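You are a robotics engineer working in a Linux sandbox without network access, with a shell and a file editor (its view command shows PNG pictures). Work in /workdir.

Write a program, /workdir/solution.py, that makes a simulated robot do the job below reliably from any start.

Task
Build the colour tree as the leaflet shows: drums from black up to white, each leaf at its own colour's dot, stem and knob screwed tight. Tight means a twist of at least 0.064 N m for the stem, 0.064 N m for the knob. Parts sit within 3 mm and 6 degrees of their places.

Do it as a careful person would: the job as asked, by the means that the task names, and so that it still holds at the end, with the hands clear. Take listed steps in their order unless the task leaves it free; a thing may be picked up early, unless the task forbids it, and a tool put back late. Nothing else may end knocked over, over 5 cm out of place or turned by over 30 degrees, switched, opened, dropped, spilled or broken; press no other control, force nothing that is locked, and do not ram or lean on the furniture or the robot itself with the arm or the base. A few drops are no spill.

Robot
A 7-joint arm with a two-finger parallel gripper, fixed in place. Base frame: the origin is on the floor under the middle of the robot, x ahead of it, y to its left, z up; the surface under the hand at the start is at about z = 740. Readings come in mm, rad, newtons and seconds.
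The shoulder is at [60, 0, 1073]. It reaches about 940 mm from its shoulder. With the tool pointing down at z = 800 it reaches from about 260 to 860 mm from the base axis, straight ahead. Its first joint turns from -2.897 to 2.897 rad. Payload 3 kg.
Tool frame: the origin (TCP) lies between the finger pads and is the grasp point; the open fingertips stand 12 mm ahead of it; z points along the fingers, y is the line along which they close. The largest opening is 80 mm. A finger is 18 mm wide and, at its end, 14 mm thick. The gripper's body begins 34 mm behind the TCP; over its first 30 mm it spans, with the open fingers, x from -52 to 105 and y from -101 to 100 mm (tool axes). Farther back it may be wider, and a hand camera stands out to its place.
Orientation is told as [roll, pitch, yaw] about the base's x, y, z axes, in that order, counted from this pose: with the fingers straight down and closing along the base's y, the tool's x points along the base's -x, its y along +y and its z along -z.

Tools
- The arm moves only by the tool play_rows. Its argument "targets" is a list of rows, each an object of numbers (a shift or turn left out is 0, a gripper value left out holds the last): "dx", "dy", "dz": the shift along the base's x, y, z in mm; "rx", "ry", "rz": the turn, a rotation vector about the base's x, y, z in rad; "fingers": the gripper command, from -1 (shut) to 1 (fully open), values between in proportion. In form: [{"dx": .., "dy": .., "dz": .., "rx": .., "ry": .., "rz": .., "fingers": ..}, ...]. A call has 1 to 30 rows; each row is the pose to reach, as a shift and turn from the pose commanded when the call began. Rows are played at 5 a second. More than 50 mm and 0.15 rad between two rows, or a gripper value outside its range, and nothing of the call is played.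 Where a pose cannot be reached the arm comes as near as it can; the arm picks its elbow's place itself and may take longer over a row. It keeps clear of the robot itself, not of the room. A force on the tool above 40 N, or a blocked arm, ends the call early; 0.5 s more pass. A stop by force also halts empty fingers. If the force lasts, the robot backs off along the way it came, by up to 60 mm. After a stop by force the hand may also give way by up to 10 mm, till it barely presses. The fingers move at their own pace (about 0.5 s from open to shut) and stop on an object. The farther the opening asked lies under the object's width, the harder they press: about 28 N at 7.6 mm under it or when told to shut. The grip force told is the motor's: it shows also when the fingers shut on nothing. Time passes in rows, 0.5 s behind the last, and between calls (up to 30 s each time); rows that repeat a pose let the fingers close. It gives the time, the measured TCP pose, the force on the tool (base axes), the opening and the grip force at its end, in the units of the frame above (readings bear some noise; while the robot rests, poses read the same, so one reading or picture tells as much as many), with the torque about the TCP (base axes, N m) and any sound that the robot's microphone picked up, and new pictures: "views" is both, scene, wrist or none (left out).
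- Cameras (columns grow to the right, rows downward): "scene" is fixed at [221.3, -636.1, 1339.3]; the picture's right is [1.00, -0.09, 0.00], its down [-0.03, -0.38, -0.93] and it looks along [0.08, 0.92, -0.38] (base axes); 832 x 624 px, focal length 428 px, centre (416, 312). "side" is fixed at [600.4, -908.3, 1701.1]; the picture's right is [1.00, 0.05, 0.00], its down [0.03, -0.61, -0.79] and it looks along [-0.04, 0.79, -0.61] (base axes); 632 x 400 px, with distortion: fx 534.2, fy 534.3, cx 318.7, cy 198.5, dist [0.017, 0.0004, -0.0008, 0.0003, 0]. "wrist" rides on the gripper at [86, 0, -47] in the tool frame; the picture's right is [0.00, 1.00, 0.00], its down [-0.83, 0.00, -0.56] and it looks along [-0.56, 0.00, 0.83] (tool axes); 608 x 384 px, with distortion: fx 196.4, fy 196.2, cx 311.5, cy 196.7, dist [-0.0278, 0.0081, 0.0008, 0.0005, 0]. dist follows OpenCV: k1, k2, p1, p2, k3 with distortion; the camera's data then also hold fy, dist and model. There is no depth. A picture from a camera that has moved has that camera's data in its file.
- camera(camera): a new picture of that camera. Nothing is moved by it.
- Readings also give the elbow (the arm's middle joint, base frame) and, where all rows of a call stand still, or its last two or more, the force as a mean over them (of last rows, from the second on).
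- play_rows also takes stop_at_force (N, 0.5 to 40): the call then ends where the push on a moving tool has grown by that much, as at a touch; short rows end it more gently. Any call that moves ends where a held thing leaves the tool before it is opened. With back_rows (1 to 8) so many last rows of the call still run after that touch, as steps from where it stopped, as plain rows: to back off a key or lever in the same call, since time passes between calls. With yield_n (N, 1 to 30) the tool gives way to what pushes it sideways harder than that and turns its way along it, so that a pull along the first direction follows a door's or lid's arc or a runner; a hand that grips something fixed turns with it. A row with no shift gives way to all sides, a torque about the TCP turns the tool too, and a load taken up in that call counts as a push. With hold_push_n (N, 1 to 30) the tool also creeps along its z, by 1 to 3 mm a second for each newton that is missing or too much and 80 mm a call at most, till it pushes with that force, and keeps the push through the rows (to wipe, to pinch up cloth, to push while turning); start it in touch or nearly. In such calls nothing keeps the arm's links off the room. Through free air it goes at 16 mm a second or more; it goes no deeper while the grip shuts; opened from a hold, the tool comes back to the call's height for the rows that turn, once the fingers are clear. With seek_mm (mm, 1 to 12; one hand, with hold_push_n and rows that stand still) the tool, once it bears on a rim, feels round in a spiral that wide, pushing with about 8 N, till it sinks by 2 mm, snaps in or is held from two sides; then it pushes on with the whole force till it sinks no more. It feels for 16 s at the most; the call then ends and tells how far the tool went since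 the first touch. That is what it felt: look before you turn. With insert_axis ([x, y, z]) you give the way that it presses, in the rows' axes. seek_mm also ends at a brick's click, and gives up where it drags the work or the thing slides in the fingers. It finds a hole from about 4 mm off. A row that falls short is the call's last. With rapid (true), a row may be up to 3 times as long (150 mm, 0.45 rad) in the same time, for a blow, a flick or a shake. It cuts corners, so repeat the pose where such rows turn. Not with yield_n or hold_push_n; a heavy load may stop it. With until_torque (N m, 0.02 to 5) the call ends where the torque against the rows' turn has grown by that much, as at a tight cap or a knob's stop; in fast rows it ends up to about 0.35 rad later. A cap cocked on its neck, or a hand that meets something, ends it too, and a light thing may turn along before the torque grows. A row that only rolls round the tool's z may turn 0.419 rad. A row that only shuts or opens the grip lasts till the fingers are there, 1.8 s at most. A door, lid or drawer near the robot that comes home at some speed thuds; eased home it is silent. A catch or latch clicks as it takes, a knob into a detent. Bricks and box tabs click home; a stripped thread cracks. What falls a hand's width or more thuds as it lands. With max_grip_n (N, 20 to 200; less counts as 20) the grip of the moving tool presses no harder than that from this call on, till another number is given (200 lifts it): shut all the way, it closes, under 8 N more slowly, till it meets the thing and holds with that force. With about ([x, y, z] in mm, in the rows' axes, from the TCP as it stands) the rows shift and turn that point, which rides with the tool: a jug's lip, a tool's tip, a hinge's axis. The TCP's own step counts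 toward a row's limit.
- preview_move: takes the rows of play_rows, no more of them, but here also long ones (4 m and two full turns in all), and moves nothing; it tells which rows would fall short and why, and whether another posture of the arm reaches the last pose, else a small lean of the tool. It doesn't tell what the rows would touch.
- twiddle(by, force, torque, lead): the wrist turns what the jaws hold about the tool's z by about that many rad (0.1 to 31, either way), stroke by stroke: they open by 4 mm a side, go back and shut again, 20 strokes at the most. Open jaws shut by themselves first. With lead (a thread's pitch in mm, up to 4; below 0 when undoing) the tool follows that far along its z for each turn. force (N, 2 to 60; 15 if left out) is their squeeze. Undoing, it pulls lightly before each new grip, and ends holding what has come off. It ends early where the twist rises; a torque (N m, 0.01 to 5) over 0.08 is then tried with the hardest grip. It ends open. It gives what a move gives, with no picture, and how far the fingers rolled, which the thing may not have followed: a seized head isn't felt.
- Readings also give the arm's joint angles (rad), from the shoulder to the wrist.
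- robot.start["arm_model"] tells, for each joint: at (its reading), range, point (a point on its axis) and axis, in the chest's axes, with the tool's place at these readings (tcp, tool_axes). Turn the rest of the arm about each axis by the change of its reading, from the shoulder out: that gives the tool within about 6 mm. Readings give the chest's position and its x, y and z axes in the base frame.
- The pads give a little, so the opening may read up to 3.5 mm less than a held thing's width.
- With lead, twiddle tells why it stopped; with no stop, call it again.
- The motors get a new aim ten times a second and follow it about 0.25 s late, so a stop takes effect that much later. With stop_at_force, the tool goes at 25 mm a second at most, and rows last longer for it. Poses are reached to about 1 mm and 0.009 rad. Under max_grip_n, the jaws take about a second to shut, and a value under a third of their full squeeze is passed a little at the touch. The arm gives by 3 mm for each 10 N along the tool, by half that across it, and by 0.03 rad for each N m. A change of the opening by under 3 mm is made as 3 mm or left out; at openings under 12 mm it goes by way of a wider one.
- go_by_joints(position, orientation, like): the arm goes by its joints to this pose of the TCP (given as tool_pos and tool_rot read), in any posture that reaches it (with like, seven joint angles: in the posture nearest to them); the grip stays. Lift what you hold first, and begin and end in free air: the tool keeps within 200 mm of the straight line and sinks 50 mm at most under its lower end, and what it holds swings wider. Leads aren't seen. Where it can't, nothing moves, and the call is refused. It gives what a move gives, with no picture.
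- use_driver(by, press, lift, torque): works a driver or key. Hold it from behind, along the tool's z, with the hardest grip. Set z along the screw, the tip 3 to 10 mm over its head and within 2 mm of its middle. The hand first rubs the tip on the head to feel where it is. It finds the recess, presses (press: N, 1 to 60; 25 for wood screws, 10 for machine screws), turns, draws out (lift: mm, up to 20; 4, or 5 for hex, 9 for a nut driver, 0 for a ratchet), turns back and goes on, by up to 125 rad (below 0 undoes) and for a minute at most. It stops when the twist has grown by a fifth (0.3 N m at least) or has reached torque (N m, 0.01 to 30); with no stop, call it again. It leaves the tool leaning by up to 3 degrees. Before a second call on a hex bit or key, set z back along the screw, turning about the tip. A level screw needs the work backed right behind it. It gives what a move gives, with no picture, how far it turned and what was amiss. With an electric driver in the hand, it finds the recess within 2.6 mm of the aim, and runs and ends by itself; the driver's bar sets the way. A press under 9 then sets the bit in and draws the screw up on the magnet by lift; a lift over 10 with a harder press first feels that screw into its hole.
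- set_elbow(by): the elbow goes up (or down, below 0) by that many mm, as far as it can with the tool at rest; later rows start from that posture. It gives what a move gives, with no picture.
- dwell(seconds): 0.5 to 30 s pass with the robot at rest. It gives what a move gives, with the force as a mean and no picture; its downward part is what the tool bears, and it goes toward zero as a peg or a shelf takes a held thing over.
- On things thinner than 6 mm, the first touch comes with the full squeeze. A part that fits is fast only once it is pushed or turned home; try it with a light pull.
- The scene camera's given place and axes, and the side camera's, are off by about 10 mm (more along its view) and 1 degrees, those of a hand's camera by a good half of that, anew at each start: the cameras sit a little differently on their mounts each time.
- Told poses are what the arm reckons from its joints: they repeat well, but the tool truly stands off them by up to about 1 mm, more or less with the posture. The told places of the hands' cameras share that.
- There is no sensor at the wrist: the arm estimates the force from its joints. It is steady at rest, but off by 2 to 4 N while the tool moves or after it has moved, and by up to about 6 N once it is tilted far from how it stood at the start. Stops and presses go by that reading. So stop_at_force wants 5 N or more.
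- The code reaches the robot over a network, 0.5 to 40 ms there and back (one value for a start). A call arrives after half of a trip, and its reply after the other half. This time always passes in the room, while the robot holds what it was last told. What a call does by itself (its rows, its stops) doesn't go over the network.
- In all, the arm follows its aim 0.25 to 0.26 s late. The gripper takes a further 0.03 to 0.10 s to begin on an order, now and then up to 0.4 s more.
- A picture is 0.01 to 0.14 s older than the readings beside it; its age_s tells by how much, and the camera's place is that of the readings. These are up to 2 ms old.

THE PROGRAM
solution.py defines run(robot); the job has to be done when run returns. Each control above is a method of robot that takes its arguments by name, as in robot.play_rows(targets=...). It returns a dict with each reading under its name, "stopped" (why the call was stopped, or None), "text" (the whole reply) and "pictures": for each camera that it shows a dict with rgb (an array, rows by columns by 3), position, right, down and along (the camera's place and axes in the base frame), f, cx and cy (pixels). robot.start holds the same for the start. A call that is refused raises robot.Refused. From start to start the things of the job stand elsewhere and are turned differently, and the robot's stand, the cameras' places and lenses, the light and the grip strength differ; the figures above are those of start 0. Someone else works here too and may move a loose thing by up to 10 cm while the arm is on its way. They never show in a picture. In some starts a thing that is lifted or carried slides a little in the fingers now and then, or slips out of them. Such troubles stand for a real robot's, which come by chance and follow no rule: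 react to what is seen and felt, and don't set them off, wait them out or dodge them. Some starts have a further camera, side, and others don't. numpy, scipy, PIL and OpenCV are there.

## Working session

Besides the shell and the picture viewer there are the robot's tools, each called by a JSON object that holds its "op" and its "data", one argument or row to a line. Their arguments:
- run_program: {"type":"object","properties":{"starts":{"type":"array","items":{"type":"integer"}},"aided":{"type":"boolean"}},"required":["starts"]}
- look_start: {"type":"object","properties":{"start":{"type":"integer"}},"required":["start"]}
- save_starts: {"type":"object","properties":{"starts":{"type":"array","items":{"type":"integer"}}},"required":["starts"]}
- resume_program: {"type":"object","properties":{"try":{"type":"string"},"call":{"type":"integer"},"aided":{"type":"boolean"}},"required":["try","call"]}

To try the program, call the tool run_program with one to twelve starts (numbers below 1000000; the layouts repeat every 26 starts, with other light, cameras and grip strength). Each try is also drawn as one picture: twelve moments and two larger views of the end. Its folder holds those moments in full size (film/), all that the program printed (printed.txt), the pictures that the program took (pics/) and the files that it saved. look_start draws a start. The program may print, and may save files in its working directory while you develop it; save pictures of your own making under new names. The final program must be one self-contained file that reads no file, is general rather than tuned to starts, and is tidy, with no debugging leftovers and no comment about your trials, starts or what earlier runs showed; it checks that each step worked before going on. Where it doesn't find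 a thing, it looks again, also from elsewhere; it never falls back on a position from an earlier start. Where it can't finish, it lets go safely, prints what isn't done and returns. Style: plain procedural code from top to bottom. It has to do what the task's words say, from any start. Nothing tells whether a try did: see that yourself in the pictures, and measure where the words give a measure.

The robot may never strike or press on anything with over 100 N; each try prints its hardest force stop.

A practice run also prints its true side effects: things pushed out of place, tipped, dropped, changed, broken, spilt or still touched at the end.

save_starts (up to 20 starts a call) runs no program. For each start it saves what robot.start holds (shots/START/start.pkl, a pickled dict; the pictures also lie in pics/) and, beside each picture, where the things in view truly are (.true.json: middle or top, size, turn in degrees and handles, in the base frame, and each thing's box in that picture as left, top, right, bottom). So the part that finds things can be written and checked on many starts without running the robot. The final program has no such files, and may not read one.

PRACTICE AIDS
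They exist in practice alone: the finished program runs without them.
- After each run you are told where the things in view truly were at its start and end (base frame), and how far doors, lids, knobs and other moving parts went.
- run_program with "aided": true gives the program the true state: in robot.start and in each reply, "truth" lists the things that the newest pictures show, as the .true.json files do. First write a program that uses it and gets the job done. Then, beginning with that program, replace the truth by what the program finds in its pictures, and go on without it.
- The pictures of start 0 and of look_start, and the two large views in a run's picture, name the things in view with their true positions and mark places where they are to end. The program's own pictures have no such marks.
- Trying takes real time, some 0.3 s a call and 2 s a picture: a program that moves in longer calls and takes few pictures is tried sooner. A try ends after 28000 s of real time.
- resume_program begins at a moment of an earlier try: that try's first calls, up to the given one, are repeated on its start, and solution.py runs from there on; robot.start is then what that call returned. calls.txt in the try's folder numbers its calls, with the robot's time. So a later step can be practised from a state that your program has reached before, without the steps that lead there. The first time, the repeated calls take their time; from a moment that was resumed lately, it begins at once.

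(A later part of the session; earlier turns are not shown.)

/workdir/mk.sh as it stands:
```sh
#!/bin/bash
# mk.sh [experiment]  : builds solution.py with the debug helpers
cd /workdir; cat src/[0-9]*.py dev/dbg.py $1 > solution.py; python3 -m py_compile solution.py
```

{"op": "run_program", "data": {
  "starts": [2,3,4,5],
  "aided": true
}}

```text
start 2: the program ran to its end; ended at 5472 s after 2599 calls; force stops 7, the hardest at 40 N; side effects: none; picture: runs/031_start2/film.png
truly, at the start (base frame, mm): red colour leaf middle [716.0, 222.0, 813.0], turned -150.0 degrees; orange colour leaf middle [262.0, 461.0, 813.0], turned -133.0 degrees; yellow colour leaf middle [754.0, 156.0, 813.0], turned -150.0 degrees; lime colour leaf middle [346.0, 383.0, 813.0], turned -133.0 degrees; green colour leaf middle [234.0, 487.0, 813.0], turned -133.0 degrees; teal colour leaf middle [742.0, 193.0, 813.0], turned -150.0 degrees; light blue colour leaf middle [318.0, 409.0, 813.0], turned -133.0 degrees; dark blue colour leaf middle [773.0, 123.0, 813.0], turned -150.0 degrees; purple colour leaf middle [697.0, 254.0, 813.0], turned -150.0 degrees; pink colour leaf middle [290.0, 435.0, 813.0], turned -133.0 degrees; black drum middle [511.0, 37.0, 752.0], turned -38.0 degrees; dark grey drum middle [321.0, 177.0, 752.0], turned 140.0 degrees; mid grey drum middle [117.0, 377.0, 752.0], turned -70.0 degrees; pale grey drum middle [631.0, 122.0, 752.0], turned -35.0 degrees; white drum middle [236.0, 348.0, 752.0], turned -178.0 degrees; crown disc middle [798.0, -126.0, 747.0], turned 60.0 degrees
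truly, at the end (base frame, mm): red colour leaf middle [440.0, 231.0, 817.0], turned -136.0 degrees; orange colour leaf middle [-24.0, 540.0, 742.0], turned 120.0 degrees; yellow colour leaf middle [826.0, 107.0, 762.0], turned -151.0 degrees; lime colour leaf middle [126.0, 458.0, 742.0], turned -172.0 degrees; green colour leaf middle [207.0, 559.0, 744.0], turned 131.0 degrees; teal colour leaf middle [734.0, 190.0, 813.0], turned -150.0 degrees; light blue colour leaf middle [481.0, 47.0, 742.0], turned -105.0 degrees; dark blue colour leaf middle [459.0, 333.0, 817.0], turned 116.0 degrees; purple colour leaf middle [431.0, 305.0, 817.0], turned 152.0 degrees; pink colour leaf middle [255.0, 599.0, 746.0], turned -172.0 degrees; black drum middle [488.0, 275.0, 776.0], turned 1.0 degrees; dark grey drum middle [489.0, 275.0, 800.0], turned 138.0 degrees; mid grey drum middle [488.0, 275.0, 824.0], turned -118.0 degrees; pale grey drum middle [488.0, 274.0, 848.0], turned -15.0 degrees; white drum middle [488.0, 274.0, 872.0], turned -178.0 degrees; crown disc middle [798.0, -126.0, 747.0], turned 60.0 degrees
light blue FAILED the light blue leaf could not be picked up
teal FAILED the teal leaf could not be picked up
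green FAILED the green leaf lies where the hand cannot get at it
dark blue ok
lime FAILED the lime leaf could not be picked up
purple ok
yellow FAILED the yellow leaf could not be picked up
pink FAILED the pink leaf could not be picked up
red ok
orange FAILED the orange leaf could not be picked up

start 3: the program ran to its end; ended at 4379 s after 2018 calls; force stops 4, the hardest at 51 N; side effects: none; picture: runs/031_start3/film.png
truly, at the start (base frame, mm): red colour leaf middle [738.0, 218.0, 813.0], turned -168.0 degrees; orange colour leaf middle [325.0, 528.0, 813.0], turned -145.0 degrees; yellow colour leaf middle [754.0, 143.0, 813.0], turned -168.0 degrees; lime colour leaf middle [390.0, 434.0, 813.0], turned -145.0 degrees; green colour leaf middle [303.0, 559.0, 813.0], turned -145.0 degrees; teal colour leaf middle [754.0, 182.0, 813.0], turned -168.0 degrees; light blue colour leaf middle [368.0, 465.0, 813.0], turned -145.0 degrees; dark blue colour leaf middle [761.0, 106.0, 813.0], turned -168.0 degrees; purple colour leaf middle [731.0, 255.0, 813.0], turned -168.0 degrees; pink colour leaf middle [347.0, 496.0, 813.0], turned -145.0 degrees; black drum middle [680.0, 56.0, 752.0], turned 91.0 degrees; dark grey drum middle [360.0, 264.0, 752.0], turned -29.0 degrees; mid grey drum middle [132.0, 454.0, 752.0], turned 118.0 degrees; pale grey drum middle [549.0, 35.0, 752.0], turned -178.0 degrees; white drum middle [296.0, 375.0, 752.0], turned -100.0 degrees; crown disc middle [782.0, -124.0, 747.0], turned 23.0 degrees
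truly, at the end (base frame, mm): red colour leaf middle [199.0, 628.0, 756.0], turned -139.0 degrees; orange colour leaf middle [505.0, 248.0, 817.0], turned -101.0 degrees; yellow colour leaf middle [194.0, 445.0, 742.0], turned 15.0 degrees; lime colour leaf middle [578.0, 281.0, 817.0], turned -29.0 degrees; green colour leaf middle [303.0, 565.0, 813.0], turned -146.0 degrees; teal colour leaf middle [561.0, 350.0, 817.0], turned 43.0 degrees; light blue colour leaf middle [535.0, 375.0, 817.0], turned 79.0 degrees; dark blue colour leaf middle [492.0, 370.0, 817.0], turned 115.0 degrees; purple colour leaf middle [463.0, 345.0, 817.0], turned 151.0 degrees; pink colour leaf middle [455.0, 300.0, 817.0], turned -173.0 degrees; black drum middle [520.0, 311.0, 776.0], turned 133.0 degrees; dark grey drum middle [520.0, 312.0, 800.0], turned -38.0 degrees; mid grey drum middle [520.0, 312.0, 824.0], turned 72.0 degrees; pale grey drum middle [519.0, 312.0, 848.0], turned -149.0 degrees; white drum middle [520.0, 311.0, 872.0], turned -117.0 degrees; crown disc middle [782.0, -124.0, 747.0], turned 23.0 degrees
light blue ok
teal ok
green FAILED the green leaf was not found
dark blue ok
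lime ok
purple ok
yellow FAILED the yellow leaf could not be picked up
pink ok
red FAILED the red leaf could not be picked up
orange ok

start 4: the program ran to its end; ended at 5877 s after 2675 calls; force stops 0; side effects: none; picture: runs/031_start4/film.png
truly, at the start (base frame, mm): red colour leaf middle [703.0, 142.0, 813.0], turned -118.0 degrees; orange colour leaf middle [355.0, 472.0, 813.0], turned -141.0 degrees; yellow colour leaf middle [770.0, 107.0, 813.0], turned -117.0 degrees; lime colour leaf middle [427.0, 384.0, 813.0], turned -141.0 degrees; green colour leaf middle [331.0, 502.0, 813.0], turned -141.0 degrees; teal colour leaf middle [741.0, 132.0, 813.0], turned -118.0 degrees; light blue colour leaf middle [403.0, 413.0, 813.0], turned -141.0 degrees; dark blue colour leaf middle [804.0, 89.0, 813.0], turned -118.0 degrees; purple colour leaf middle [669.0, 159.0, 813.0], turned -118.0 degrees; pink colour leaf middle [379.0, 443.0, 813.0], turned -141.0 degrees; black drum middle [550.0, -26.0, 752.0], turned -173.0 degrees; dark grey drum middle [290.0, 326.0, 752.0], turned -131.0 degrees; mid grey drum middle [225.0, 350.0, 752.0], turned -33.0 degrees; pale grey drum middle [474.0, 28.0, 752.0], turned -138.0 degrees; white drum middle [317.0, 178.0, 752.0], turned 76.0 degrees; crown disc middle [681.0, -156.0, 747.0], turned -158.0 degrees
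truly, at the end (base frame, mm): red colour leaf middle [703.0, 142.0, 813.0], turned -118.0 degrees; orange colour leaf middle [463.0, 507.0, 757.0], turned -43.0 degrees; yellow colour leaf middle [371.0, 262.0, 757.0], turned -120.0 degrees; lime colour leaf middle [654.0, -28.0, 742.0], turned 0.0 degrees; green colour leaf middle [498.0, 32.0, 742.0], turned -120.0 degrees; teal colour leaf middle [727.0, 142.0, 831.0], turned -118.0 degrees; light blue colour leaf middle [135.0, 503.0, 762.0], turned -127.0 degrees; dark blue colour leaf middle [249.0, 370.0, 742.0], turned 15.0 degrees; purple colour leaf middle [791.0, -215.0, 742.0], turned 16.0 degrees; pink colour leaf middle [551.0, 411.0, 742.0], turned -90.0 degrees; black drum middle [522.0, 240.0, 776.0], turned -142.0 degrees; dark grey drum middle [522.0, 240.0, 800.0], turned -122.0 degrees; mid grey drum middle [522.0, 240.0, 824.0], turned -73.0 degrees; pale grey drum middle [522.0, 240.0, 848.0], turned -115.0 degrees; white drum middle [522.0, 240.0, 872.0], turned 68.0 degrees; crown disc middle [681.0, -156.0, 747.0], turned -158.0 degrees
light blue FAILED the light blue leaf could not be picked up
teal FAILED the teal leaf was not found
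green FAILED the green leaf could not be picked up
dark blue FAILED the dark blue leaf could not be picked up
lime FAILED the lime leaf could not be picked up
purple FAILED the purple leaf could not be picked up
yellow FAILED the yellow leaf was not found
pink FAILED the pink leaf lies where the hand cannot get at it
red FAILED the red leaf was not found
orange FAILED the orange leaf was not found

start 5: the program crashed; ended at 1169 s after 709 calls; force stops 0; side effects: none; picture: runs/031_start5/film.png
truly, at the start (base frame, mm): red colour leaf middle [731.0, 231.0, 813.0], turned -162.0 degrees; orange colour leaf middle [407.0, 591.0, 813.0], turned -160.0 degrees; yellow colour leaf middle [754.0, 159.0, 813.0], turned -162.0 degrees; lime colour leaf middle [447.0, 484.0, 813.0], turned -160.0 degrees; green colour leaf middle [394.0, 626.0, 813.0], turned -160.0 degrees; teal colour leaf middle [750.0, 197.0, 813.0], turned -162.0 degrees; light blue colour leaf middle [434.0, 520.0, 813.0], turned -160.0 degrees; dark blue colour leaf middle [765.0, 122.0, 813.0], turned -162.0 degrees; purple colour leaf middle [719.0, 267.0, 813.0], turned -162.0 degrees; pink colour leaf middle [421.0, 555.0, 813.0], turned -160.0 degrees; black drum middle [626.0, 60.0, 752.0], turned 68.0 degrees; dark grey drum middle [394.0, 257.0, 752.0], turned -56.0 degrees; mid grey drum middle [185.0, 457.0, 752.0], turned -148.0 degrees; pale grey drum middle [489.0, 159.0, 752.0], turned -176.0 degrees; white drum middle [316.0, 384.0, 752.0], turned -127.0 degrees; crown disc middle [705.0, -39.0, 747.0], turned 4.0 degrees
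truly, at the end (base frame, mm): red colour leaf middle [731.0, 231.0, 813.0], turned -162.0 degrees; orange colour leaf middle [407.0, 591.0, 813.0], turned -160.0 degrees; yellow colour leaf middle [754.0, 158.0, 813.0], turned -162.0 degrees; lime colour leaf middle [447.0, 483.0, 813.0], turned -160.0 degrees; green colour leaf middle [394.0, 626.0, 813.0], turned -160.0 degrees; teal colour leaf middle [305.0, 376.0, 742.0], turned 16.0 degrees; light blue colour leaf middle [569.0, 411.0, 817.0], turned 81.0 degrees; dark blue colour leaf middle [765.0, 122.0, 813.0], turned -162.0 degrees; purple colour leaf middle [719.0, 267.0, 813.0], turned -162.0 degrees; pink colour leaf middle [421.0, 555.0, 813.0], turned -160.0 degrees; black drum middle [559.0, 347.0, 776.0], turned 98.0 degrees; dark grey drum middle [559.0, 346.0, 800.0], turned -57.0 degrees; mid grey drum middle [558.0, 346.0, 824.0], turned 171.0 degrees; pale grey drum middle [558.0, 346.0, 848.0], turned -161.0 degrees; white drum middle [559.0, 347.0, 872.0], turned -133.0 degrees; crown disc middle [705.0, -39.0, 747.0], turned 4.0 degrees
light blue ok
teal FAILED the teal leaf could not be picked up
Traceback (most recent call last):
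  File "solution.py", line 1795, in run
    leaves_from_here(list(LEAVES))
    ~~~~~~~~~~~~~~~~^^^^^^^^^^^^^^
  File "solution.py", line 1784, in leaves_from_here
    try: install(name); print(name,'ok')
         ~~~~~~~^^^^^^
  File "solution.py", line 1699, in install
    if fit(name):
       ~~~^^^^^^
  File "solution.py", line 1360, in fit_leaf_in_base
    pick_leaf(name)
    ~~~~~~~~~^^^^^^
  File "solution.py", line 1295, in pick_leaf
    elif grip_leaf(name) and lift_leaf():
         ~~~~~~~~~^^^^^^
  File "solution.py", line 1202, in grip_leaf
    return sight_leaf(name) and grip_standing_leaf(job.slots[name], RACK_FLOOR, 17)
           ~~~~~~~~~~^^^^^^
  File "solution.py", line 1176, in sight_leaf
    pose, sides = fit_leaf(view, name, leaf_pose(leaf, RACK_FLOOR))
                  ~~~~~~~~^^^^^^^^^^^^^^^^^^^^^^^^^^^^^^^^^^^^^^^^^
  File "solution.py", line 879, in fit_leaf
    pose, _ = fit_leaf_sideways(view, name, pose, 7.0)
              ~~~~~~~~~~~~~~~~~^^^^^^^^^^^^^^^^^^^^^^^
  File "solution.py", line 823, in fit_leaf_sideways
    ends = bearing(eye, leaf_corners(name, eye)[[0, -1]])
                        ~~~~~~~~~~~~~~~~~~~~~~~^^^^^^^^^
IndexError: index 0 is out of bounds for axis 0 with size 0
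```

```bash
cd /workdir && ./rs.py 031 | cut -c1-420
```

```text
031_start2 ['teal FAILED the teal leaf could not be picked up', 'green FAILED the green leaf lies where the hand cannot get at it', 'lime FAILED the lime leaf could not be picked up', 'yellow FAILED the yellow leaf could not be picked up', 'pink FAILED the pink leaf could not be picked up', 'orange FAILED the orange leaf could not be picked up']
   light blue: DROP |z786 t93 e1/2 q0.4 g18 4/4 lay8 |z742 t90 e1/-0 q1.0 50/51 lean21 |z765 t85 e2/-0 q0.9 g19 67/68 lay1 short |z742 t90 e278/-0 q-0.0 |z742 t90 e2/4 q0.7 g18 short BLOCKED187 |z742 t90 e3/4 q0.7 g18 40N 40N 80/68 |z742 t90 e3/4 q0.7 g17 short BLOCKED191 |z742 t90 e2/4 q0.7 g16 short BLOCKED199 |z742 t90 e3/4 q0.7 g13 50/51 lay11
   teal: DROP
   green: DROP |z757 t103 e1/1 q0.6 g17 33/34 lay0 40N |z742 t90 e1/0 q0.7 BLOCKED13 |z742 t90 e1/-0 q0.7 g16 50/51 lay11 |z742 t90 e1/1 q0.7 50/51 lean19 |z762 t90 e2/1 q0.7 g18 67/68 lay2 |z742 t90 e1/0 q0.7 50/51 lean20 |z765 t90 e1/0 q0.7 none
   dark blue: DROP |z813 t0 e1/1 q0.4 seat14
   lime: DROP |z755 t86 e1/1 q0.7 g17 33/34 lay9 |z742 t90 e1/1 q0.8 67/68 lean1 |z759 t76 e1/1 q0.6 g19 31/51 |z757 t85 e1/1 q0.6 g17 33/34 lay8 |z742 t90 e1/0 q0.9 67/68 lean1 |z761 t77 e1/0 q0.6 g17 23/68 |z756 t85 e1/1 q0.6 g17 67/68 lay11 short |z742 t90 e1/1 q0.8 BLOCKED14
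   purple: DROP |z830 t17 e1/-1 q0.4 g17 68/68 lay9 |z742 t90 e1/1 q0.8 50/51 lean14 |z762 t90 e2/1 q0.7 g19 67/68 lay1 |z742 t90 e2/1 q0.8 50/51 lean14 |z762 t90 e2/1 q0.7 g19 67/68 lay0 |z742 t90 e2/1 q0.8 50/51 lean14 seat14
   yellow: DROP |z825 t33 e0/0 q0.5 g17 short BLOCKED220 short |z825 t33 e1/0 q0.5 g17 short BLOCKED224 short |z825 t33 e1/1 q0.5 g17 short BLOCKED221 short |z825 t33 e1/0 q0.5 g16 short BLOCKED201 short |z825 t33 e1/0 q0.5 g16 short BLOCKED202 short |z825 t33 e1/1 q0.5 g16 short BLOCKED199 short |z825 t33 e1/0 q0.5 g16 short 40N BLOCKED42 |z762 t108 e1/-3 q0.7 g16 short BLOCKED299 short
   pink: DROP |z742 t90 e1/1 q0.9 g17 67/68 lay10 |z742 t90 e1/1 q0.9 67/68 lean15 |z765 t101 e2/-0 q0.8 g19 67/68 lay-1 |z742 t90 e0/1 q0.9 67/68 lean15 |z762 t90 e1/0 q0.8 g19 67/68 lay0 |z742 t90 e1/1 q0.9 67/68 lean15 |z762 t90 e1/0 q0.8 g19 67/68 lay1 40N |z742 t90 e1/1 q0.9 67/68 lean15
   red: DROP |z763 t109 e1/-2 q0.7 g17 33/34 lay5 |z742 t90 e1/1 q0.9 50/51 lean7 seat14
   orange: DROP |z742 t90 e2/2 q0.7 g14 33/34 lay10 |z742 t90 e3/2 q0.6 g13 33/34 lay10 |z742 t90 e3/1 q0.6 g13 67/68 lay10 |z742 t90 e3/1 q0.6 g13 BLOCKED5 |z742 t90 e3/1 q0.6 50/51 lean5 |z757 t102 e3/-1 q0.6 g19 BLOCKED5 |z757 t102 e4/-1 q0.5 g18 33/34 lay1 40N |z742 t90 e3/1 q0.6 g13 33/34 lay10
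031_start3 ['green FAILED the green leaf was not found', 'yellow FAILED the yellow leaf could not be picked up', 'red FAILED the red leaf could not be picked up']
   light blue: DROP |z829 t18 e2/-0 q0.4 g16 4/4 lay8 |z742 t90 e0/-0 q1.1 50/51 lean21 seat14
   teal: DROP |z831 t20 e1/-0 q0.4 g15 67/68 lay8 short |z742 t90 e1/0 q1.0 g17 67/68 lay10 |z742 t90 e1/1 q1.0 50/51 lean21 seat14
   green: DROP |z829 t18 e1/-1 q0.3 g16 8/4 |z829 t18 e1/-1 q0.3 g17 BLOCKED32 |z813 t0 e35/135 q0.1 |z813 t0 e36/55 q0.1
   dark blue: DROP |z759 t103 e2/1 q0.8 g15 67/68 lay9 |z742 t90 e1/1 q0.8 50/51 lean21 seat14
   lime: DROP |z768 t92 e2/-1 q0.7 g17 16/17 lay8 |z742 t90 e1/0 q0.8 67/68 lean21 seat14
   purple: DROP |z831 t20 e1/-0 q0.4 g18 68/68 lay10 short 40N |z742 t90 e1/1 q0.8 50/51 lean21 seat14
   yellow: DROP |z800 t107 e5/1 q0.4 g16 short BLOCKED274 short |z800 t107 e5/1 q0.4 g11 short BLOCKED269 short |z800 t107 e5/1 q0.4 g8 short BLOCKED275 short |z800 t107 e5/1 q0.4 g6 3/4 lay8 |z742 t90 e2/2 q0.7 67/68 lean21 |z762 t90 e1/2 q0.6 g18 33/34 lay2 |z742 t90 e2/2 q0.7 g12 BLOCKED6 |z742 t90 e2/3 q0.7 g13 16/17 lay11
   pink: DROP |z829 t18 e2/-1 q0.3 g17 67/68 lay9 |z742 t90 e1/0 q0.9 67/68 lean21 seat13
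   red: DROP |z763 t108 e1/-1 q0.8 g17 33/34 lay5 |z742 t90 e1/0 q0.9 50/51 lean21 |z762 t90 e1/1 q0.8 g18 67/68 lay1 40N |z742 t90 e1/0 q0.9 50/51 lean21 |z762 t90 e1/1 q0.8 g18 67/68 lay1 |z742 t90 e1/0 q0.9 50/51 lean21 |z762 t90 e1/0 q0.8 g18 67/68 lay0 40N |z742 t90 e1/0 q0.9 50/51 lean21
   orange: DROP |z761 t106 e4/-6 q0.5 g8 BLOCKED12 |z761 t106 e4/-5 q0.5 g8 67/68 lay10 |z742 t90 e2/-0 q0.7 50/51 lean8 |z759 t104 e2/-1 q0.5 g19 BLOCKED7 |z759 t104 e2/-1 q0.5 g18 40N BLOCKED73 |z759 t104 e2/-1 q0.5 g17 50/51 lay6 |z742 t90 e1/1 q0.8 50/51 lean8 seat14
031_start4 ['lime FAILED the lime leaf could not be picked up', 'purple FAILED the purple leaf could not be picked up', 'yellow FAILED the yellow leaf was not found', 'pink FAILED the pink leaf lies where the hand cannot get at it', 'red FAILED the red leaf was not found', 'orange FAILED the orange leaf was not found']
   light blue: DROP |z829 t18 e1/-1 q0.3 g15 3/4 lay8 |z742 t90 e1/-0 q1.0 50/51 lean10 short |z762 t90 e1/-0 q1.0 g19 67/68 lay1 |z742 t90 e1/0 q1.1 50/51 lean10 short |z742 t90 e2/-0 q1.1 g17 67/68 lay11 LOST |z742 t90 e69/23 q0.1 |z742 t90 e2/0 q0.9 50/51 lean11 short |z761 t104 e1/-0 q1.0 g19 67/68 lay0 |z742 t90 e1/0 q1.1 50/51 lean11 short
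   teal: DROP |z831 t20 e1/-0 q0.2 |z831 t20 e1/-0 q0.2
   green: DROP |z758 t104 e1/1 q0.6 g18 50/51 lay1 |z742 t90 e1/1 q0.7 g16 50/51 lay10 |z742 t90 e1/0 q0.7 50/51 lean13 short |z742 t90 e185/-3 q0.1 |z742 t90 e1/-0 q0.7 g16 50/51 lay11 |z742 t90 e1/0 q0.7 50/51 lean13 short |z742 t90 e194/-3 q0.1 |z742 t90 e1/-0 q0.7 g16 67/68 lay11 |z742 t90 e1/0 q0.7 50/51 lean13 LOST |z742 t90 e261/-3 q0.1 |z742 t90 e1/-0 q0.7 g9 67/68 lay9
   dark blue: DROP |z786 t93 e2/-0 q0.3 g17 4/4 lay7 |z742 t90 e1/1 q0.9 BLOCKED5 |z742 t90 e1/1 q0.9 g16 67/68 lay10 |z742 t90 e1/1 q0.9 g16 67/68 lay10 |z742 t90 e0/1 q0.9 g16 67/68 lay10 |z742 t90 e1/1 q0.9 g16 67/68 lay10 |z742 t90 e1/2 q0.9 g16 67/68 lay10 |z742 t90 e1/1 q0.9 g16 67/68 lay10
   lime: DROP |z742 t90 e1/0 q0.9 g8 67/68 lay9 |z742 t90 e1/0 q0.9 67/68 lean14 short |z745 t91 e193/-8 q0.1 |z745 t91 e2/-0 q0.8 g15 BLOCKED4 |z745 t91 e1/-0 q0.8 g15 33/34 lay6 |z742 t90 e1/1 q0.9 67/68 lean13 short |z746 t90 e221/-4 q0.1 |z746 t90 e1/1 q0.8 g16 16/17 lay9 |z742 t90 e1/0 q0.9 67/68 lean14 short |z746 t90 e205/-5 q0.1 |z746 t90 e2/0 q0.8 g16 67/68 lay9
   purple: DROP |z830 t23 e1/-0 q0.4 g16 67/68 lay5 |z742 t90 e1/1 q0.8 short BLOCKED318 short |z742 t90 e2/1 q0.8 g17 67/68 lay7 LOST |z742 t90 e1/1 q0.8 short BLOCKED318 short |z742 t90 e1/0 q0.8 g17 67/68 lay7 |z742 t90 e2/1 q0.8 g17 67/68 lay7 |z742 t90 e1/1 q0.8 g17 67/68 lay7 |z742 t90 e1/0 q0.8 g17 67/68 lay7
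   yellow: DROP |z811 t49 e1/-0 q0.6 g19 50/51 lay2 |z757 t103 e25/-11 q0.1 |z757 t103 e17/-18 q0.1 |z757 t103 e332/-11 q0.1 |z757 t103 e469/-14 q0.0
   pink: DROP |z829 t18 e1/-1 q0.3 g16 67/68 lay-13 |z742 t90 e1/-0 q0.9 none
   red: |z813 t1 e2/0 q0.2 |z813 t1 e3/0 q0.2
   orange: DROP |z757 t103 e34/-0 q0.1 |z757 t103 e626/-13 q0.1 |z757 t103 e448/-19 q0.1 |z757 t103 e34/-1 q0.1 |z757 t103 e625/-12 q0.1 |z757 t103 e438/-19 q0.1
031_start5 ['pose, _ = fit_leaf_sideways(view, name, pose, 7.0)', '~~~~~~~~~~~~~~~~~^^^^^^^^^^^^^^^^^^^^^^^', 'File "solution.py", line 823, in fit_leaf_sideways', 'ends = bearing(eye, leaf_corners(name, eye)[[0, -1]])', '~~~~~~~~~~~~~~~~~~~~~~~^^^^^^^^^', 'IndexError: index 0 is out of bounds for axis 0 with size 0']
   light blue: DROP |z829 t18 e2/-0 q0.4 g15 3/4 lay8 |z742 t90 e1/0 q1.1 50/51 lean21 seat14
   teal: DROP |z829 t18 e1/-0 q0.4 g15 67/68 lay8 short |z742 t90 e2/-1 q1.6 short BLOCKED195 short |z742 t90 e2/-0 q1.6 g17 short BLOCKED192 short |z742 t90 e6/-2 q1.5 g18 short BLOCKED190 short |z742 t90 e1/0 q1.6 g16 short BLOCKED193 short |z742 t90 e1/-0 q1.6 g15 short BLOCKED200 short |z742 t90 e3/-1 q1.6 g14 short BLOCKED205 short |z742 t90 e1/0 q1.6 g9 short BLOCKED192 short
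   green: short
```

```bash
cd /workdir && ./mk.sh "" && wc -l src/*.py dev/dbg.py solution.py && cat src/00_head.py src/10_geo.py src/15_move.py
```

```text
    64 src/00_head.py
   133 src/10_geo.py
   159 src/15_move.py
   106 src/20_base.py
    38 src/30_survey.py
   164 src/40_round.py
   225 src/50_leaves.py
    89 src/60_room.py
   185 src/70_rounds.py
   212 src/80_planting.py
   308 src/85_fallen.py
    44 src/90_main.py
    38 dev/dbg.py
  1765 solution.py
  3530 total
"""Builds the colour tree: stem, five drums, ten leaves, crown disc and knob.

Everything is found with the wrist camera, which is first calibrated on the dots of the base.
Lengths are in mm and angles in rad. A hand attitude is (yaw, pitch, roll): at zero pitch and
roll the fingers point down, and the camera looks from behind them along the yaw.
"""
from types import SimpleNamespace

import cv2
import numpy as np
from scipy.ndimage import distance_transform_edt, gaussian_filter1d, map_coordinates
from scipy.optimize import least_squares
from scipy.spatial import cKDTree
from scipy.spatial.transform import Rotation

TABLE = 740.0
BASE_TOP, BASE_RADIUS = TABLE + 24, 104.0
DOT_Z, DOT_RING, DOT_RADIUS = BASE_TOP + 0.4, 98.0, 5.25
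DOTS = {  # counter-clockwise round the base, with their usual look
    'green': (25, 81, 37), 'teal': (21, 100, 101), 'light blue': (32, 113, 165),
    'dark blue': (30, 48, 107), 'purple': (85, 48, 109), 'pink': (175, 56, 100),
    'red': (144, 18, 6), 'orange': (162, 67, 6), 'yellow': (154, 123, 11), 'lime': (91, 111, 16)}
DOT_ANGLES = np.arange(10) * np.pi / 5
LEAVES = {  # in the leaflet's order, with the cells of each row from the top down
    'light blue': (3, 5, 4, 3, 2), 'teal': (3, 4, 4, 3, 2), 'green': (3, 4, 5, 3, 2),
    'dark blue': (3, 3, 4, 5, 4), 'lime': (4, 5, 3, 2, 1), 'purple': (3, 4, 4, 5, 3),
    'yellow': (5, 4, 3, 2, 1), 'pink': (4, 5, 4, 3, 2), 'red': (3, 4, 5, 4, 2),
    'orange': (3, 5, 4, 2, 1)}

CELL, ROW, FOOT_LENGTH, LEAF_HEIGHT, LEAF_HALF = 17.0, 24.0, 68.0, 133.0, 2.0
RACK_FLOOR, RACK_TOP, RACK_PITCH = TABLE + 6, TABLE + 26, 38.0
SLOT_FLOOR, SLOT_START = BASE_TOP - 14, 22.5
DRUMS = ('black drum', 'dark grey drum', 'mid grey drum', 'pale grey drum', 'white drum')
DRUM_HEIGHT = 24.0
STACK_TOP, STEM_SHOULDER, STEM_TIP = BASE_TOP + 120, BASE_TOP + 134, BASE_TOP + 145.8
KINDS = {'stem': 'holder', **dict.fromkeys(DRUMS, 'drum'), 'crown': 'crown', 'knob': 'knob'}
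SHAPES = {  # outlines of the round parts as (radius, height); the stem stands in a holder
    'drum': ((19.8, 0), (19.8, 24)), 'knob': ((13.9, 0), (15.1, 13.5), (13.4, 19), (7, 23)),
    'holder': ((25.5, 0), (25.5, 20)), 'crown': ((35.8, 0), (35.8, 3.5))}
CIRCLES = {'drum': ((19.8, 24), (6.2, 24)), 'crown': ((14, 14), (6.3, 14)), 'knob': (), 'holder': ()}  # edges on top
GRIPS = {'holder': (144, 11), 'drum': (15, 38), 'crown': (17, 27), 'knob': (16, 28)}  # height, width
LEAF_GRIP, GRIP_OUT = 118.0, 37.0  # from a leaf's foot, and from its straight edge
TWIST, LEAN = 0.1, 0.05
SWEEP = ((0, 3, 0), (-1.5, 3, 0.05), (-3, 3, 0.1), (-3, 2, 0.15), (-3, 0.5, 0.15), (-3, -0.5, 0.15),
         (-2, -1, 0.15), (-1, -1.2, 0.15), (0, -1.2, 0.15), (1, -1.5, 0.15), (2, -1.7, 0.15), (2, -1.7, 0.15),
         (1, -2, 0.12), (1, -2, 0.09), (1, -2, 0.06), (1, -2, 0.03), (1, -2, 0), (0, -2.5, 0), (0, -2.5, 0))

SHOULDER = np.array([60.0, 0.0, 1073.0])
CAMERA_IN_TOOL = np.array([85.8, 0.0, -46.8])
CAMERA_AXIS = np.array([-0.562, 0.0, 0.827])
FINGER = [(x, out, z, 5) for x in (-4, 4) for out in (5, 9) for z in (7, 0)] + [(0, 10, -10, 10), (0, 13, -22, 13)]
HAND = [(0, y, z, 28) for y in range(-76, 77, 19) for z in (-59, -90)] + [  # balls (x, y, z, radius)
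    (88, 0, -52, 22), (55, 0, -72, 14), (-34, 0, -56, 18), (0, 0, -135, 52), (0, 0, -200, 70)]
UP = np.array([0.0, 0.0, 1.0])
CLEAR, HIGH = TABLE + 215, TABLE + 335  # heights that clear the tree, and also the leaflet
SPARE = 20.0

job = SimpleNamespace()


class Stuck(Exception):
    """A step can't be finished."""


# ---------------------------------------------------------------- geometry and pictures

def wrap(angle):
    return (angle + np.pi) % (2 * np.pi) - np.pi


def heading(angle):
    """Level unit vector(s) at that angle."""
    return np.stack([np.cos(angle), np.sin(angle), np.zeros_like(angle)], -1)


def at_height(p, z):
    return np.array([p[0], p[1], z], float)


def azimuth(p):
    return np.arctan2(p[1] - SHOULDER[1], p[0] - SHOULDER[0])


def apart(p, q):
    return np.hypot(p[0] - q[0], p[1] - q[1])


def turned(rotvec):
    return Rotation.from_rotvec(rotvec).as_matrix()


def turn_between(axes, other):
    return Rotation.from_matrix(other @ axes.T).as_rotvec()


def tool_axes(attitude):
    return Rotation.from_euler('xyz', np.asarray(attitude, float)[..., ::-1]).as_matrix() @ np.diag([-1.0, 1.0, -1.0])


def attitude_of(axes):
    return Rotation.from_matrix(axes @ np.diag([-1.0, 1.0, -1.0])).as_euler('xyz')[..., ::-1]


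def placed(pose, points):
    """Points given in the frame of a pose (origin, axes), as they lie in the room."""
    return pose[0] + np.asarray(points, float) @ pose[1].T


def view_of(reply):
    """The wrist picture of a reply, with the camera's data and the tool's pose."""
    c = reply['pictures']['wrist']
    tcp, tool = np.array(reply['tool_pos'], float), tool_axes(np.array(reply['tool_rot'])[::-1])
    return SimpleNamespace(
        rgb=np.asarray(c['rgb'], np.float32), place=tcp + tool @ CAMERA_IN_TOOL,
        axes=np.array([c['right'], c['down'], c['along']], float),
        focal=np.array([c['f'], c.get('fy', c['f'])]), centre=np.array([c['cx'], c['cy']]),
        dist=np.array(c.get('dist', np.zeros(5)), float), tcp=tcp, tool=tool, opening=reply['opening'])


def camera_pose(view, mount=None):
    """The camera's place and axes, corrected for how it truly sits on its mount."""
    mount = job.mount if mount is None else mount
    return view.place + mount[:3] @ view.axes + mount[6] * UP, turned(mount[3:6]).T @ view.axes


def project(view, points, mount=None):
    """Pixels of points; what lies behind or far beside the camera lands outside the picture."""
    place, axes = camera_pose(view, mount)
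    q = (np.asarray(points, float) - place) @ axes.T
    depth = np.maximum(q[..., 2], 1e-3)
    x, y = np.clip(q[..., 0] / depth, -3, 3), np.clip(q[..., 1] / depth, -3, 3)
    k1, k2, p1, p2, k3 = view.dist
    r = x * x + y * y
    g = 1 + r * (k1 + r * (k2 + r * k3))
    return view.centre + view.focal * np.stack([x * g + 2 * p1 * x * y + p2 * (r + 2 * x * x),
                                                y * g + p1 * (r + 2 * y * y) + 2 * p2 * x * y], -1)


def in_sight(view, points):
    """Which points lie in the picture and are not behind the robot's own hand."""
    uv = project(view, points)
    rows, columns = view.rgb.shape[:2]
    framed = (uv[..., 0] > 2) & (uv[..., 0] < columns - 3) & (uv[..., 1] > 2) & (uv[..., 1] < rows - 45)
    eye = (camera_pose(view)[0] - view.tcp) @ view.tool
    ray = (np.asarray(points, float) - view.tcp) @ view.tool - eye
    for x in (-12.0, 0.0, 12.0):
        t = (x - eye[0]) / np.minimum(ray[..., 0], -1e-6)
        side = np.abs(eye[1] + t * ray[..., 1]) - view.opening / 2
        z = eye[2] + t * ray[..., 2]
        framed &= ~((t < 1) & (z < 15) & (side > -3) & (side < 19 + np.clip(8 - z, 0, 40)))
    return framed


def sample(image, uv):
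    """Picture values at an array of pixels."""
    flat = np.asarray(uv, np.float32).reshape(-1, 2)
    padded = np.concatenate([flat, np.zeros((-len(flat) % 512, 2), np.float32)]).reshape(-1, 512, 2)
    values = cv2.remap(image, padded[..., 0], padded[..., 1], cv2.INTER_LINEAR, borderMode=cv2.BORDER_REPLICATE)
    return values.reshape(-1, *image.shape[2:])[:len(flat)].reshape(np.shape(uv)[:-1] + image.shape[2:])


def colours_at(view, points):
    return sample(view.rgb, project(view, points))


def level_grid(middle, half, step):
    """A square of points on the level plane through middle; columns run along x, rows along y."""
    ticks = np.arange(-half, half + step / 2, step)
    x, y = np.meshgrid(ticks, ticks)
    return np.asarray(middle, float) + np.stack([x, y, np.zeros_like(x)], -1)


def blurred(image, sigma):
    return cv2.GaussianBlur(np.asarray(image, np.float32), (0, 0), sigma)


def shifted(image, dx, dy):
    """The image as read dx columns and dy rows further on."""
    return cv2.warpAffine(image, np.array([[1.0, 0, -dx], [0, 1.0, -dy]]), image.shape[1::-1])


def evolve(cost, trials, spread, generations):
    """The row of least cost, bred from the best of the trials by ever smaller chance steps."""
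    chance = np.random.default_rng(0)
    for generation in range(generations):
        best = trials[np.argsort(cost(trials))[:30]]
        steps = chance.normal(size=(300, len(spread))) * spread * 0.86 ** generation
        trials = np.concatenate([best, np.repeat(best, 10, 0) + steps])
    return best[0]


def tint(rgb):
    """Colour without its brightness."""
    rgb = np.asarray(rgb, np.float32) + 6
    return rgb / np.linalg.norm(rgb, axis=-1, keepdims=True)


# ---------------------------------------------------------------- moving

def note(reply, aim=None):
    """Keeps the newest readings, and the pose last commanded: aim, or else the one read."""
    job.reply, job.opening = reply, reply['opening']
    job.tcp = np.array(reply['tool_pos'], float)
    job.tool = tool_axes(np.array(reply['tool_rot'])[::-1])
    job.attitude = attitude_of(job.tool)
    around = azimuth(job.tcp) - reply['joint angles'][6]
    job.attitude[0] = around + wrap(job.attitude[0] - around)
    job.aim = aim or (job.tcp, job.tool)
    return reply['stopped']


def within_wrist_range(attitude, p):
    """The same attitude, its yaw counted so that the wrist can take it at p."""
    middle = azimuth(p) + np.pi / 4
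    return np.array([middle + wrap(attitude[0] - middle), attitude[1], attitude[2]])


def spare_reach(p, attitude):
    """How many mm the arm has left before it is stretched out, at that pose or at each of many."""
    along = tool_axes(attitude)[..., 2]
    to_wrist = np.asarray(p) - 207 * along - SHOULDER
    lengthwise = np.sum(to_wrist * along, -1)
    crosswise = np.linalg.norm(to_wrist - lengthwise[..., None] * along, axis=-1)
    return 717 - np.hypot(lengthwise, crosswise - 88)


def spare_bend(p, tools):
    """How many rad the wrist has left for bending the hand away from the robot, at each of many poses."""
    along = tools[:, :, 2]
    outward = heading(azimuth((p - 207 * along).T))
    tilt = np.arctan2(np.sum(along * outward, 1), -along[:, 2])
    to_wrist = p - 207 * along + 88 * np.cross(np.cross(UP, outward), along) - SHOULDER
    length = np.linalg.norm(to_wrist, axis=1)
    at_wrist = np.arccos(np.clip((length ** 2 + 47620) / (786 * length), -1, 1))
    forearm = np.arccos(-to_wrist[:, 2] / length) - at_wrist - 0.21
    bend = np.arccos(np.sum(along * outward, 1) * np.sin(forearm) - along[:, 2] * np.cos(forearm))
    return 0.55 - bend * (tilt > forearm)


def drawn_in(p, attitude):
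    """The place p, drawn toward the robot as far as the arm's reach asks."""
    while spare_reach(p, attitude) < 12 and apart(p, SHOULDER) > 300:
        p = p - 2 * heading(azimuth(p))
    return p


def finger_command(opening):
    return float(np.clip(opening / 40 - 1, -1, 1))


def play(poses, opening=None, picture=False, **options):
    """Plays a list of (position, tool axes); tells why it was stopped, if it was."""
    for first in range(0, len(poses), 30):
        part, rows = poses[first:first + 30], []
        for p, axes in part:
            values = np.r_[p - job.aim[0], turn_between(job.aim[1], axes)]
            rows.append(dict(zip(('dx', 'dy', 'dz', 'rx', 'ry', 'rz'), map(float, values))))
            if opening is not None:
                rows[-1]['fingers'] = finger_command(opening)
        if picture and first + 30 >= len(poses):
            options['views'] = 'wrist'
        stopped = note(job.robot.play_rows(targets=rows, **options))
        trace('play', job.tcp, job.attitude, 'err', job.tcp - p, 'F', job.reply['ft_force'], job.opening, (stopped or '')[:60], 't', job.reply['time_s'], 'q3', job.reply['joint angles'][2])
        error, twist = job.tcp - p, turn_between(axes, job.tool)
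        if stopped or np.linalg.norm(error) > 5 or np.linalg.norm(twist) > 0.04:
            return stopped or 'short'
        trust = 0.0 if 'stop_at_force' in options else 0.4
        job.aim = (p + trust * error, turned(trust * twist) @ axes)
    return None


def path(p, attitude, step, swing):
    """Poses in even steps from the tool's pose to another; shorter ones with the arm stretched."""
    shift, turn = np.asarray(p, float) - job.tcp, np.asarray(attitude, float) - job.attitude
    count = max(1, np.ceil(np.linalg.norm(shift) / step), np.ceil(np.linalg.norm(turn) / swing))
    poses, t = [], 0.0
    while t < 1 - 1e-6:
        spare = spare_reach(job.tcp + shift * t, job.attitude + turn * t)
        t = min(1.0, t + np.clip(spare / 60, min(1.0, 8 / step), 1) / count)
        poses.append((job.tcp + shift * t, tool_axes(job.attitude + turn * t)))
    return poses


def move(p, attitude=None, step=45.0, swing=0.13, rest=0, **options):
    """Goes straight to a pose and rests there for so many rows; tells why it was stopped, if it was."""
    attitude = job.attitude if attitude is None else np.asarray(attitude, float)
    for _ in range(4):
        poses = path(p, attitude, step, swing)
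        stopped = play(poses + poses[-1:] * rest, **options)
        if stopped != 'short':
            break
        trace('short', [l for l in job.reply['text'].split('\n') if 'reach' in l or 'joint a' in l])
        step, swing = step / 2, swing / 2
    return stopped


def go(pose, **options):
    return move(pose[0], within_wrist_range(attitude_of(pose[1]), pose[0]), **options)


def raise_elbow():
    """Brings an elbow that has wandered sideways back over the hand, which stays where it is."""
    joints = job.reply['joint angles']
    if abs(joints[2]) > 0.3 and -3.6 < azimuth(job.tcp) - job.attitude[0] < 2.03:
        if abs(joints[1] * joints[2]) > 0.2:
            move(job.tcp + 50 * abs(joints[1] * joints[2]) * UP)
        toward = azimuth(job.tcp)
        like = [toward, joints[1], 0.0, joints[3], 0.0, joints[5], toward - job.attitude[0]]
        try:
            note(job.robot.go_by_joints(position=job.tcp.tolist(), orientation=job.reply['tool_rot'], like=like))
        except job.robot.Refused:
            note(job.robot.set_elbow(by=100))
        trace('elbow', np.array(joints), np.array(job.reply['joint angles']), job.tcp, job.attitude, job.reply['time_s'])


def travel(p, attitude, clear=HIGH, **options):
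    """Goes to a pose by way of the height clear, where nothing stands in the way."""
    attitude = within_wrist_range(attitude, p)
    stopped = job.tcp[2] < clear - 5 and move(drawn_in(at_height(job.tcp, clear), job.attitude))
    stopped = stopped or move(drawn_in(at_height(p, max(p[2], clear)), attitude), attitude)
    raise_elbow()
    return stopped or move(p, attitude, rest=2, **options)


def set_fingers(opening):
    note(job.robot.play_rows(targets=[{'fingers': finger_command(opening)}] * 2), job.aim)
    return job.opening


def snapshot():
    """A picture from where the hand is now."""
    if 'wrist' not in (job.reply.get('pictures') or {}):
        note(job.robot.play_rows(targets=[{}], views='wrist'), job.aim)
    view = view_of(job.reply)
    keep(view)
    return view


def look_from(p, attitude, **options):
    travel(p, attitude, picture=True, **options)
    return snapshot()


def look_at(target, distance, attitude, **options):
    """A picture from that distance, with the target a little before the picture's middle."""
    axes = tool_axes(np.asarray(attitude, float))
    aim = turned([0, 0.2, 0]) @ CAMERA_AXIS
    return look_from(target - axes @ (CAMERA_IN_TOOL + aim * distance), attitude, **options)


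def look_round(angle, radius, pitch=0.2):
    """A picture from high up, looking outward from the robot at that azimuth."""
    p = at_height(SHOULDER + radius * heading(angle), HIGH)
    return look_from(p, (angle, pitch, 0), opening=80)
```

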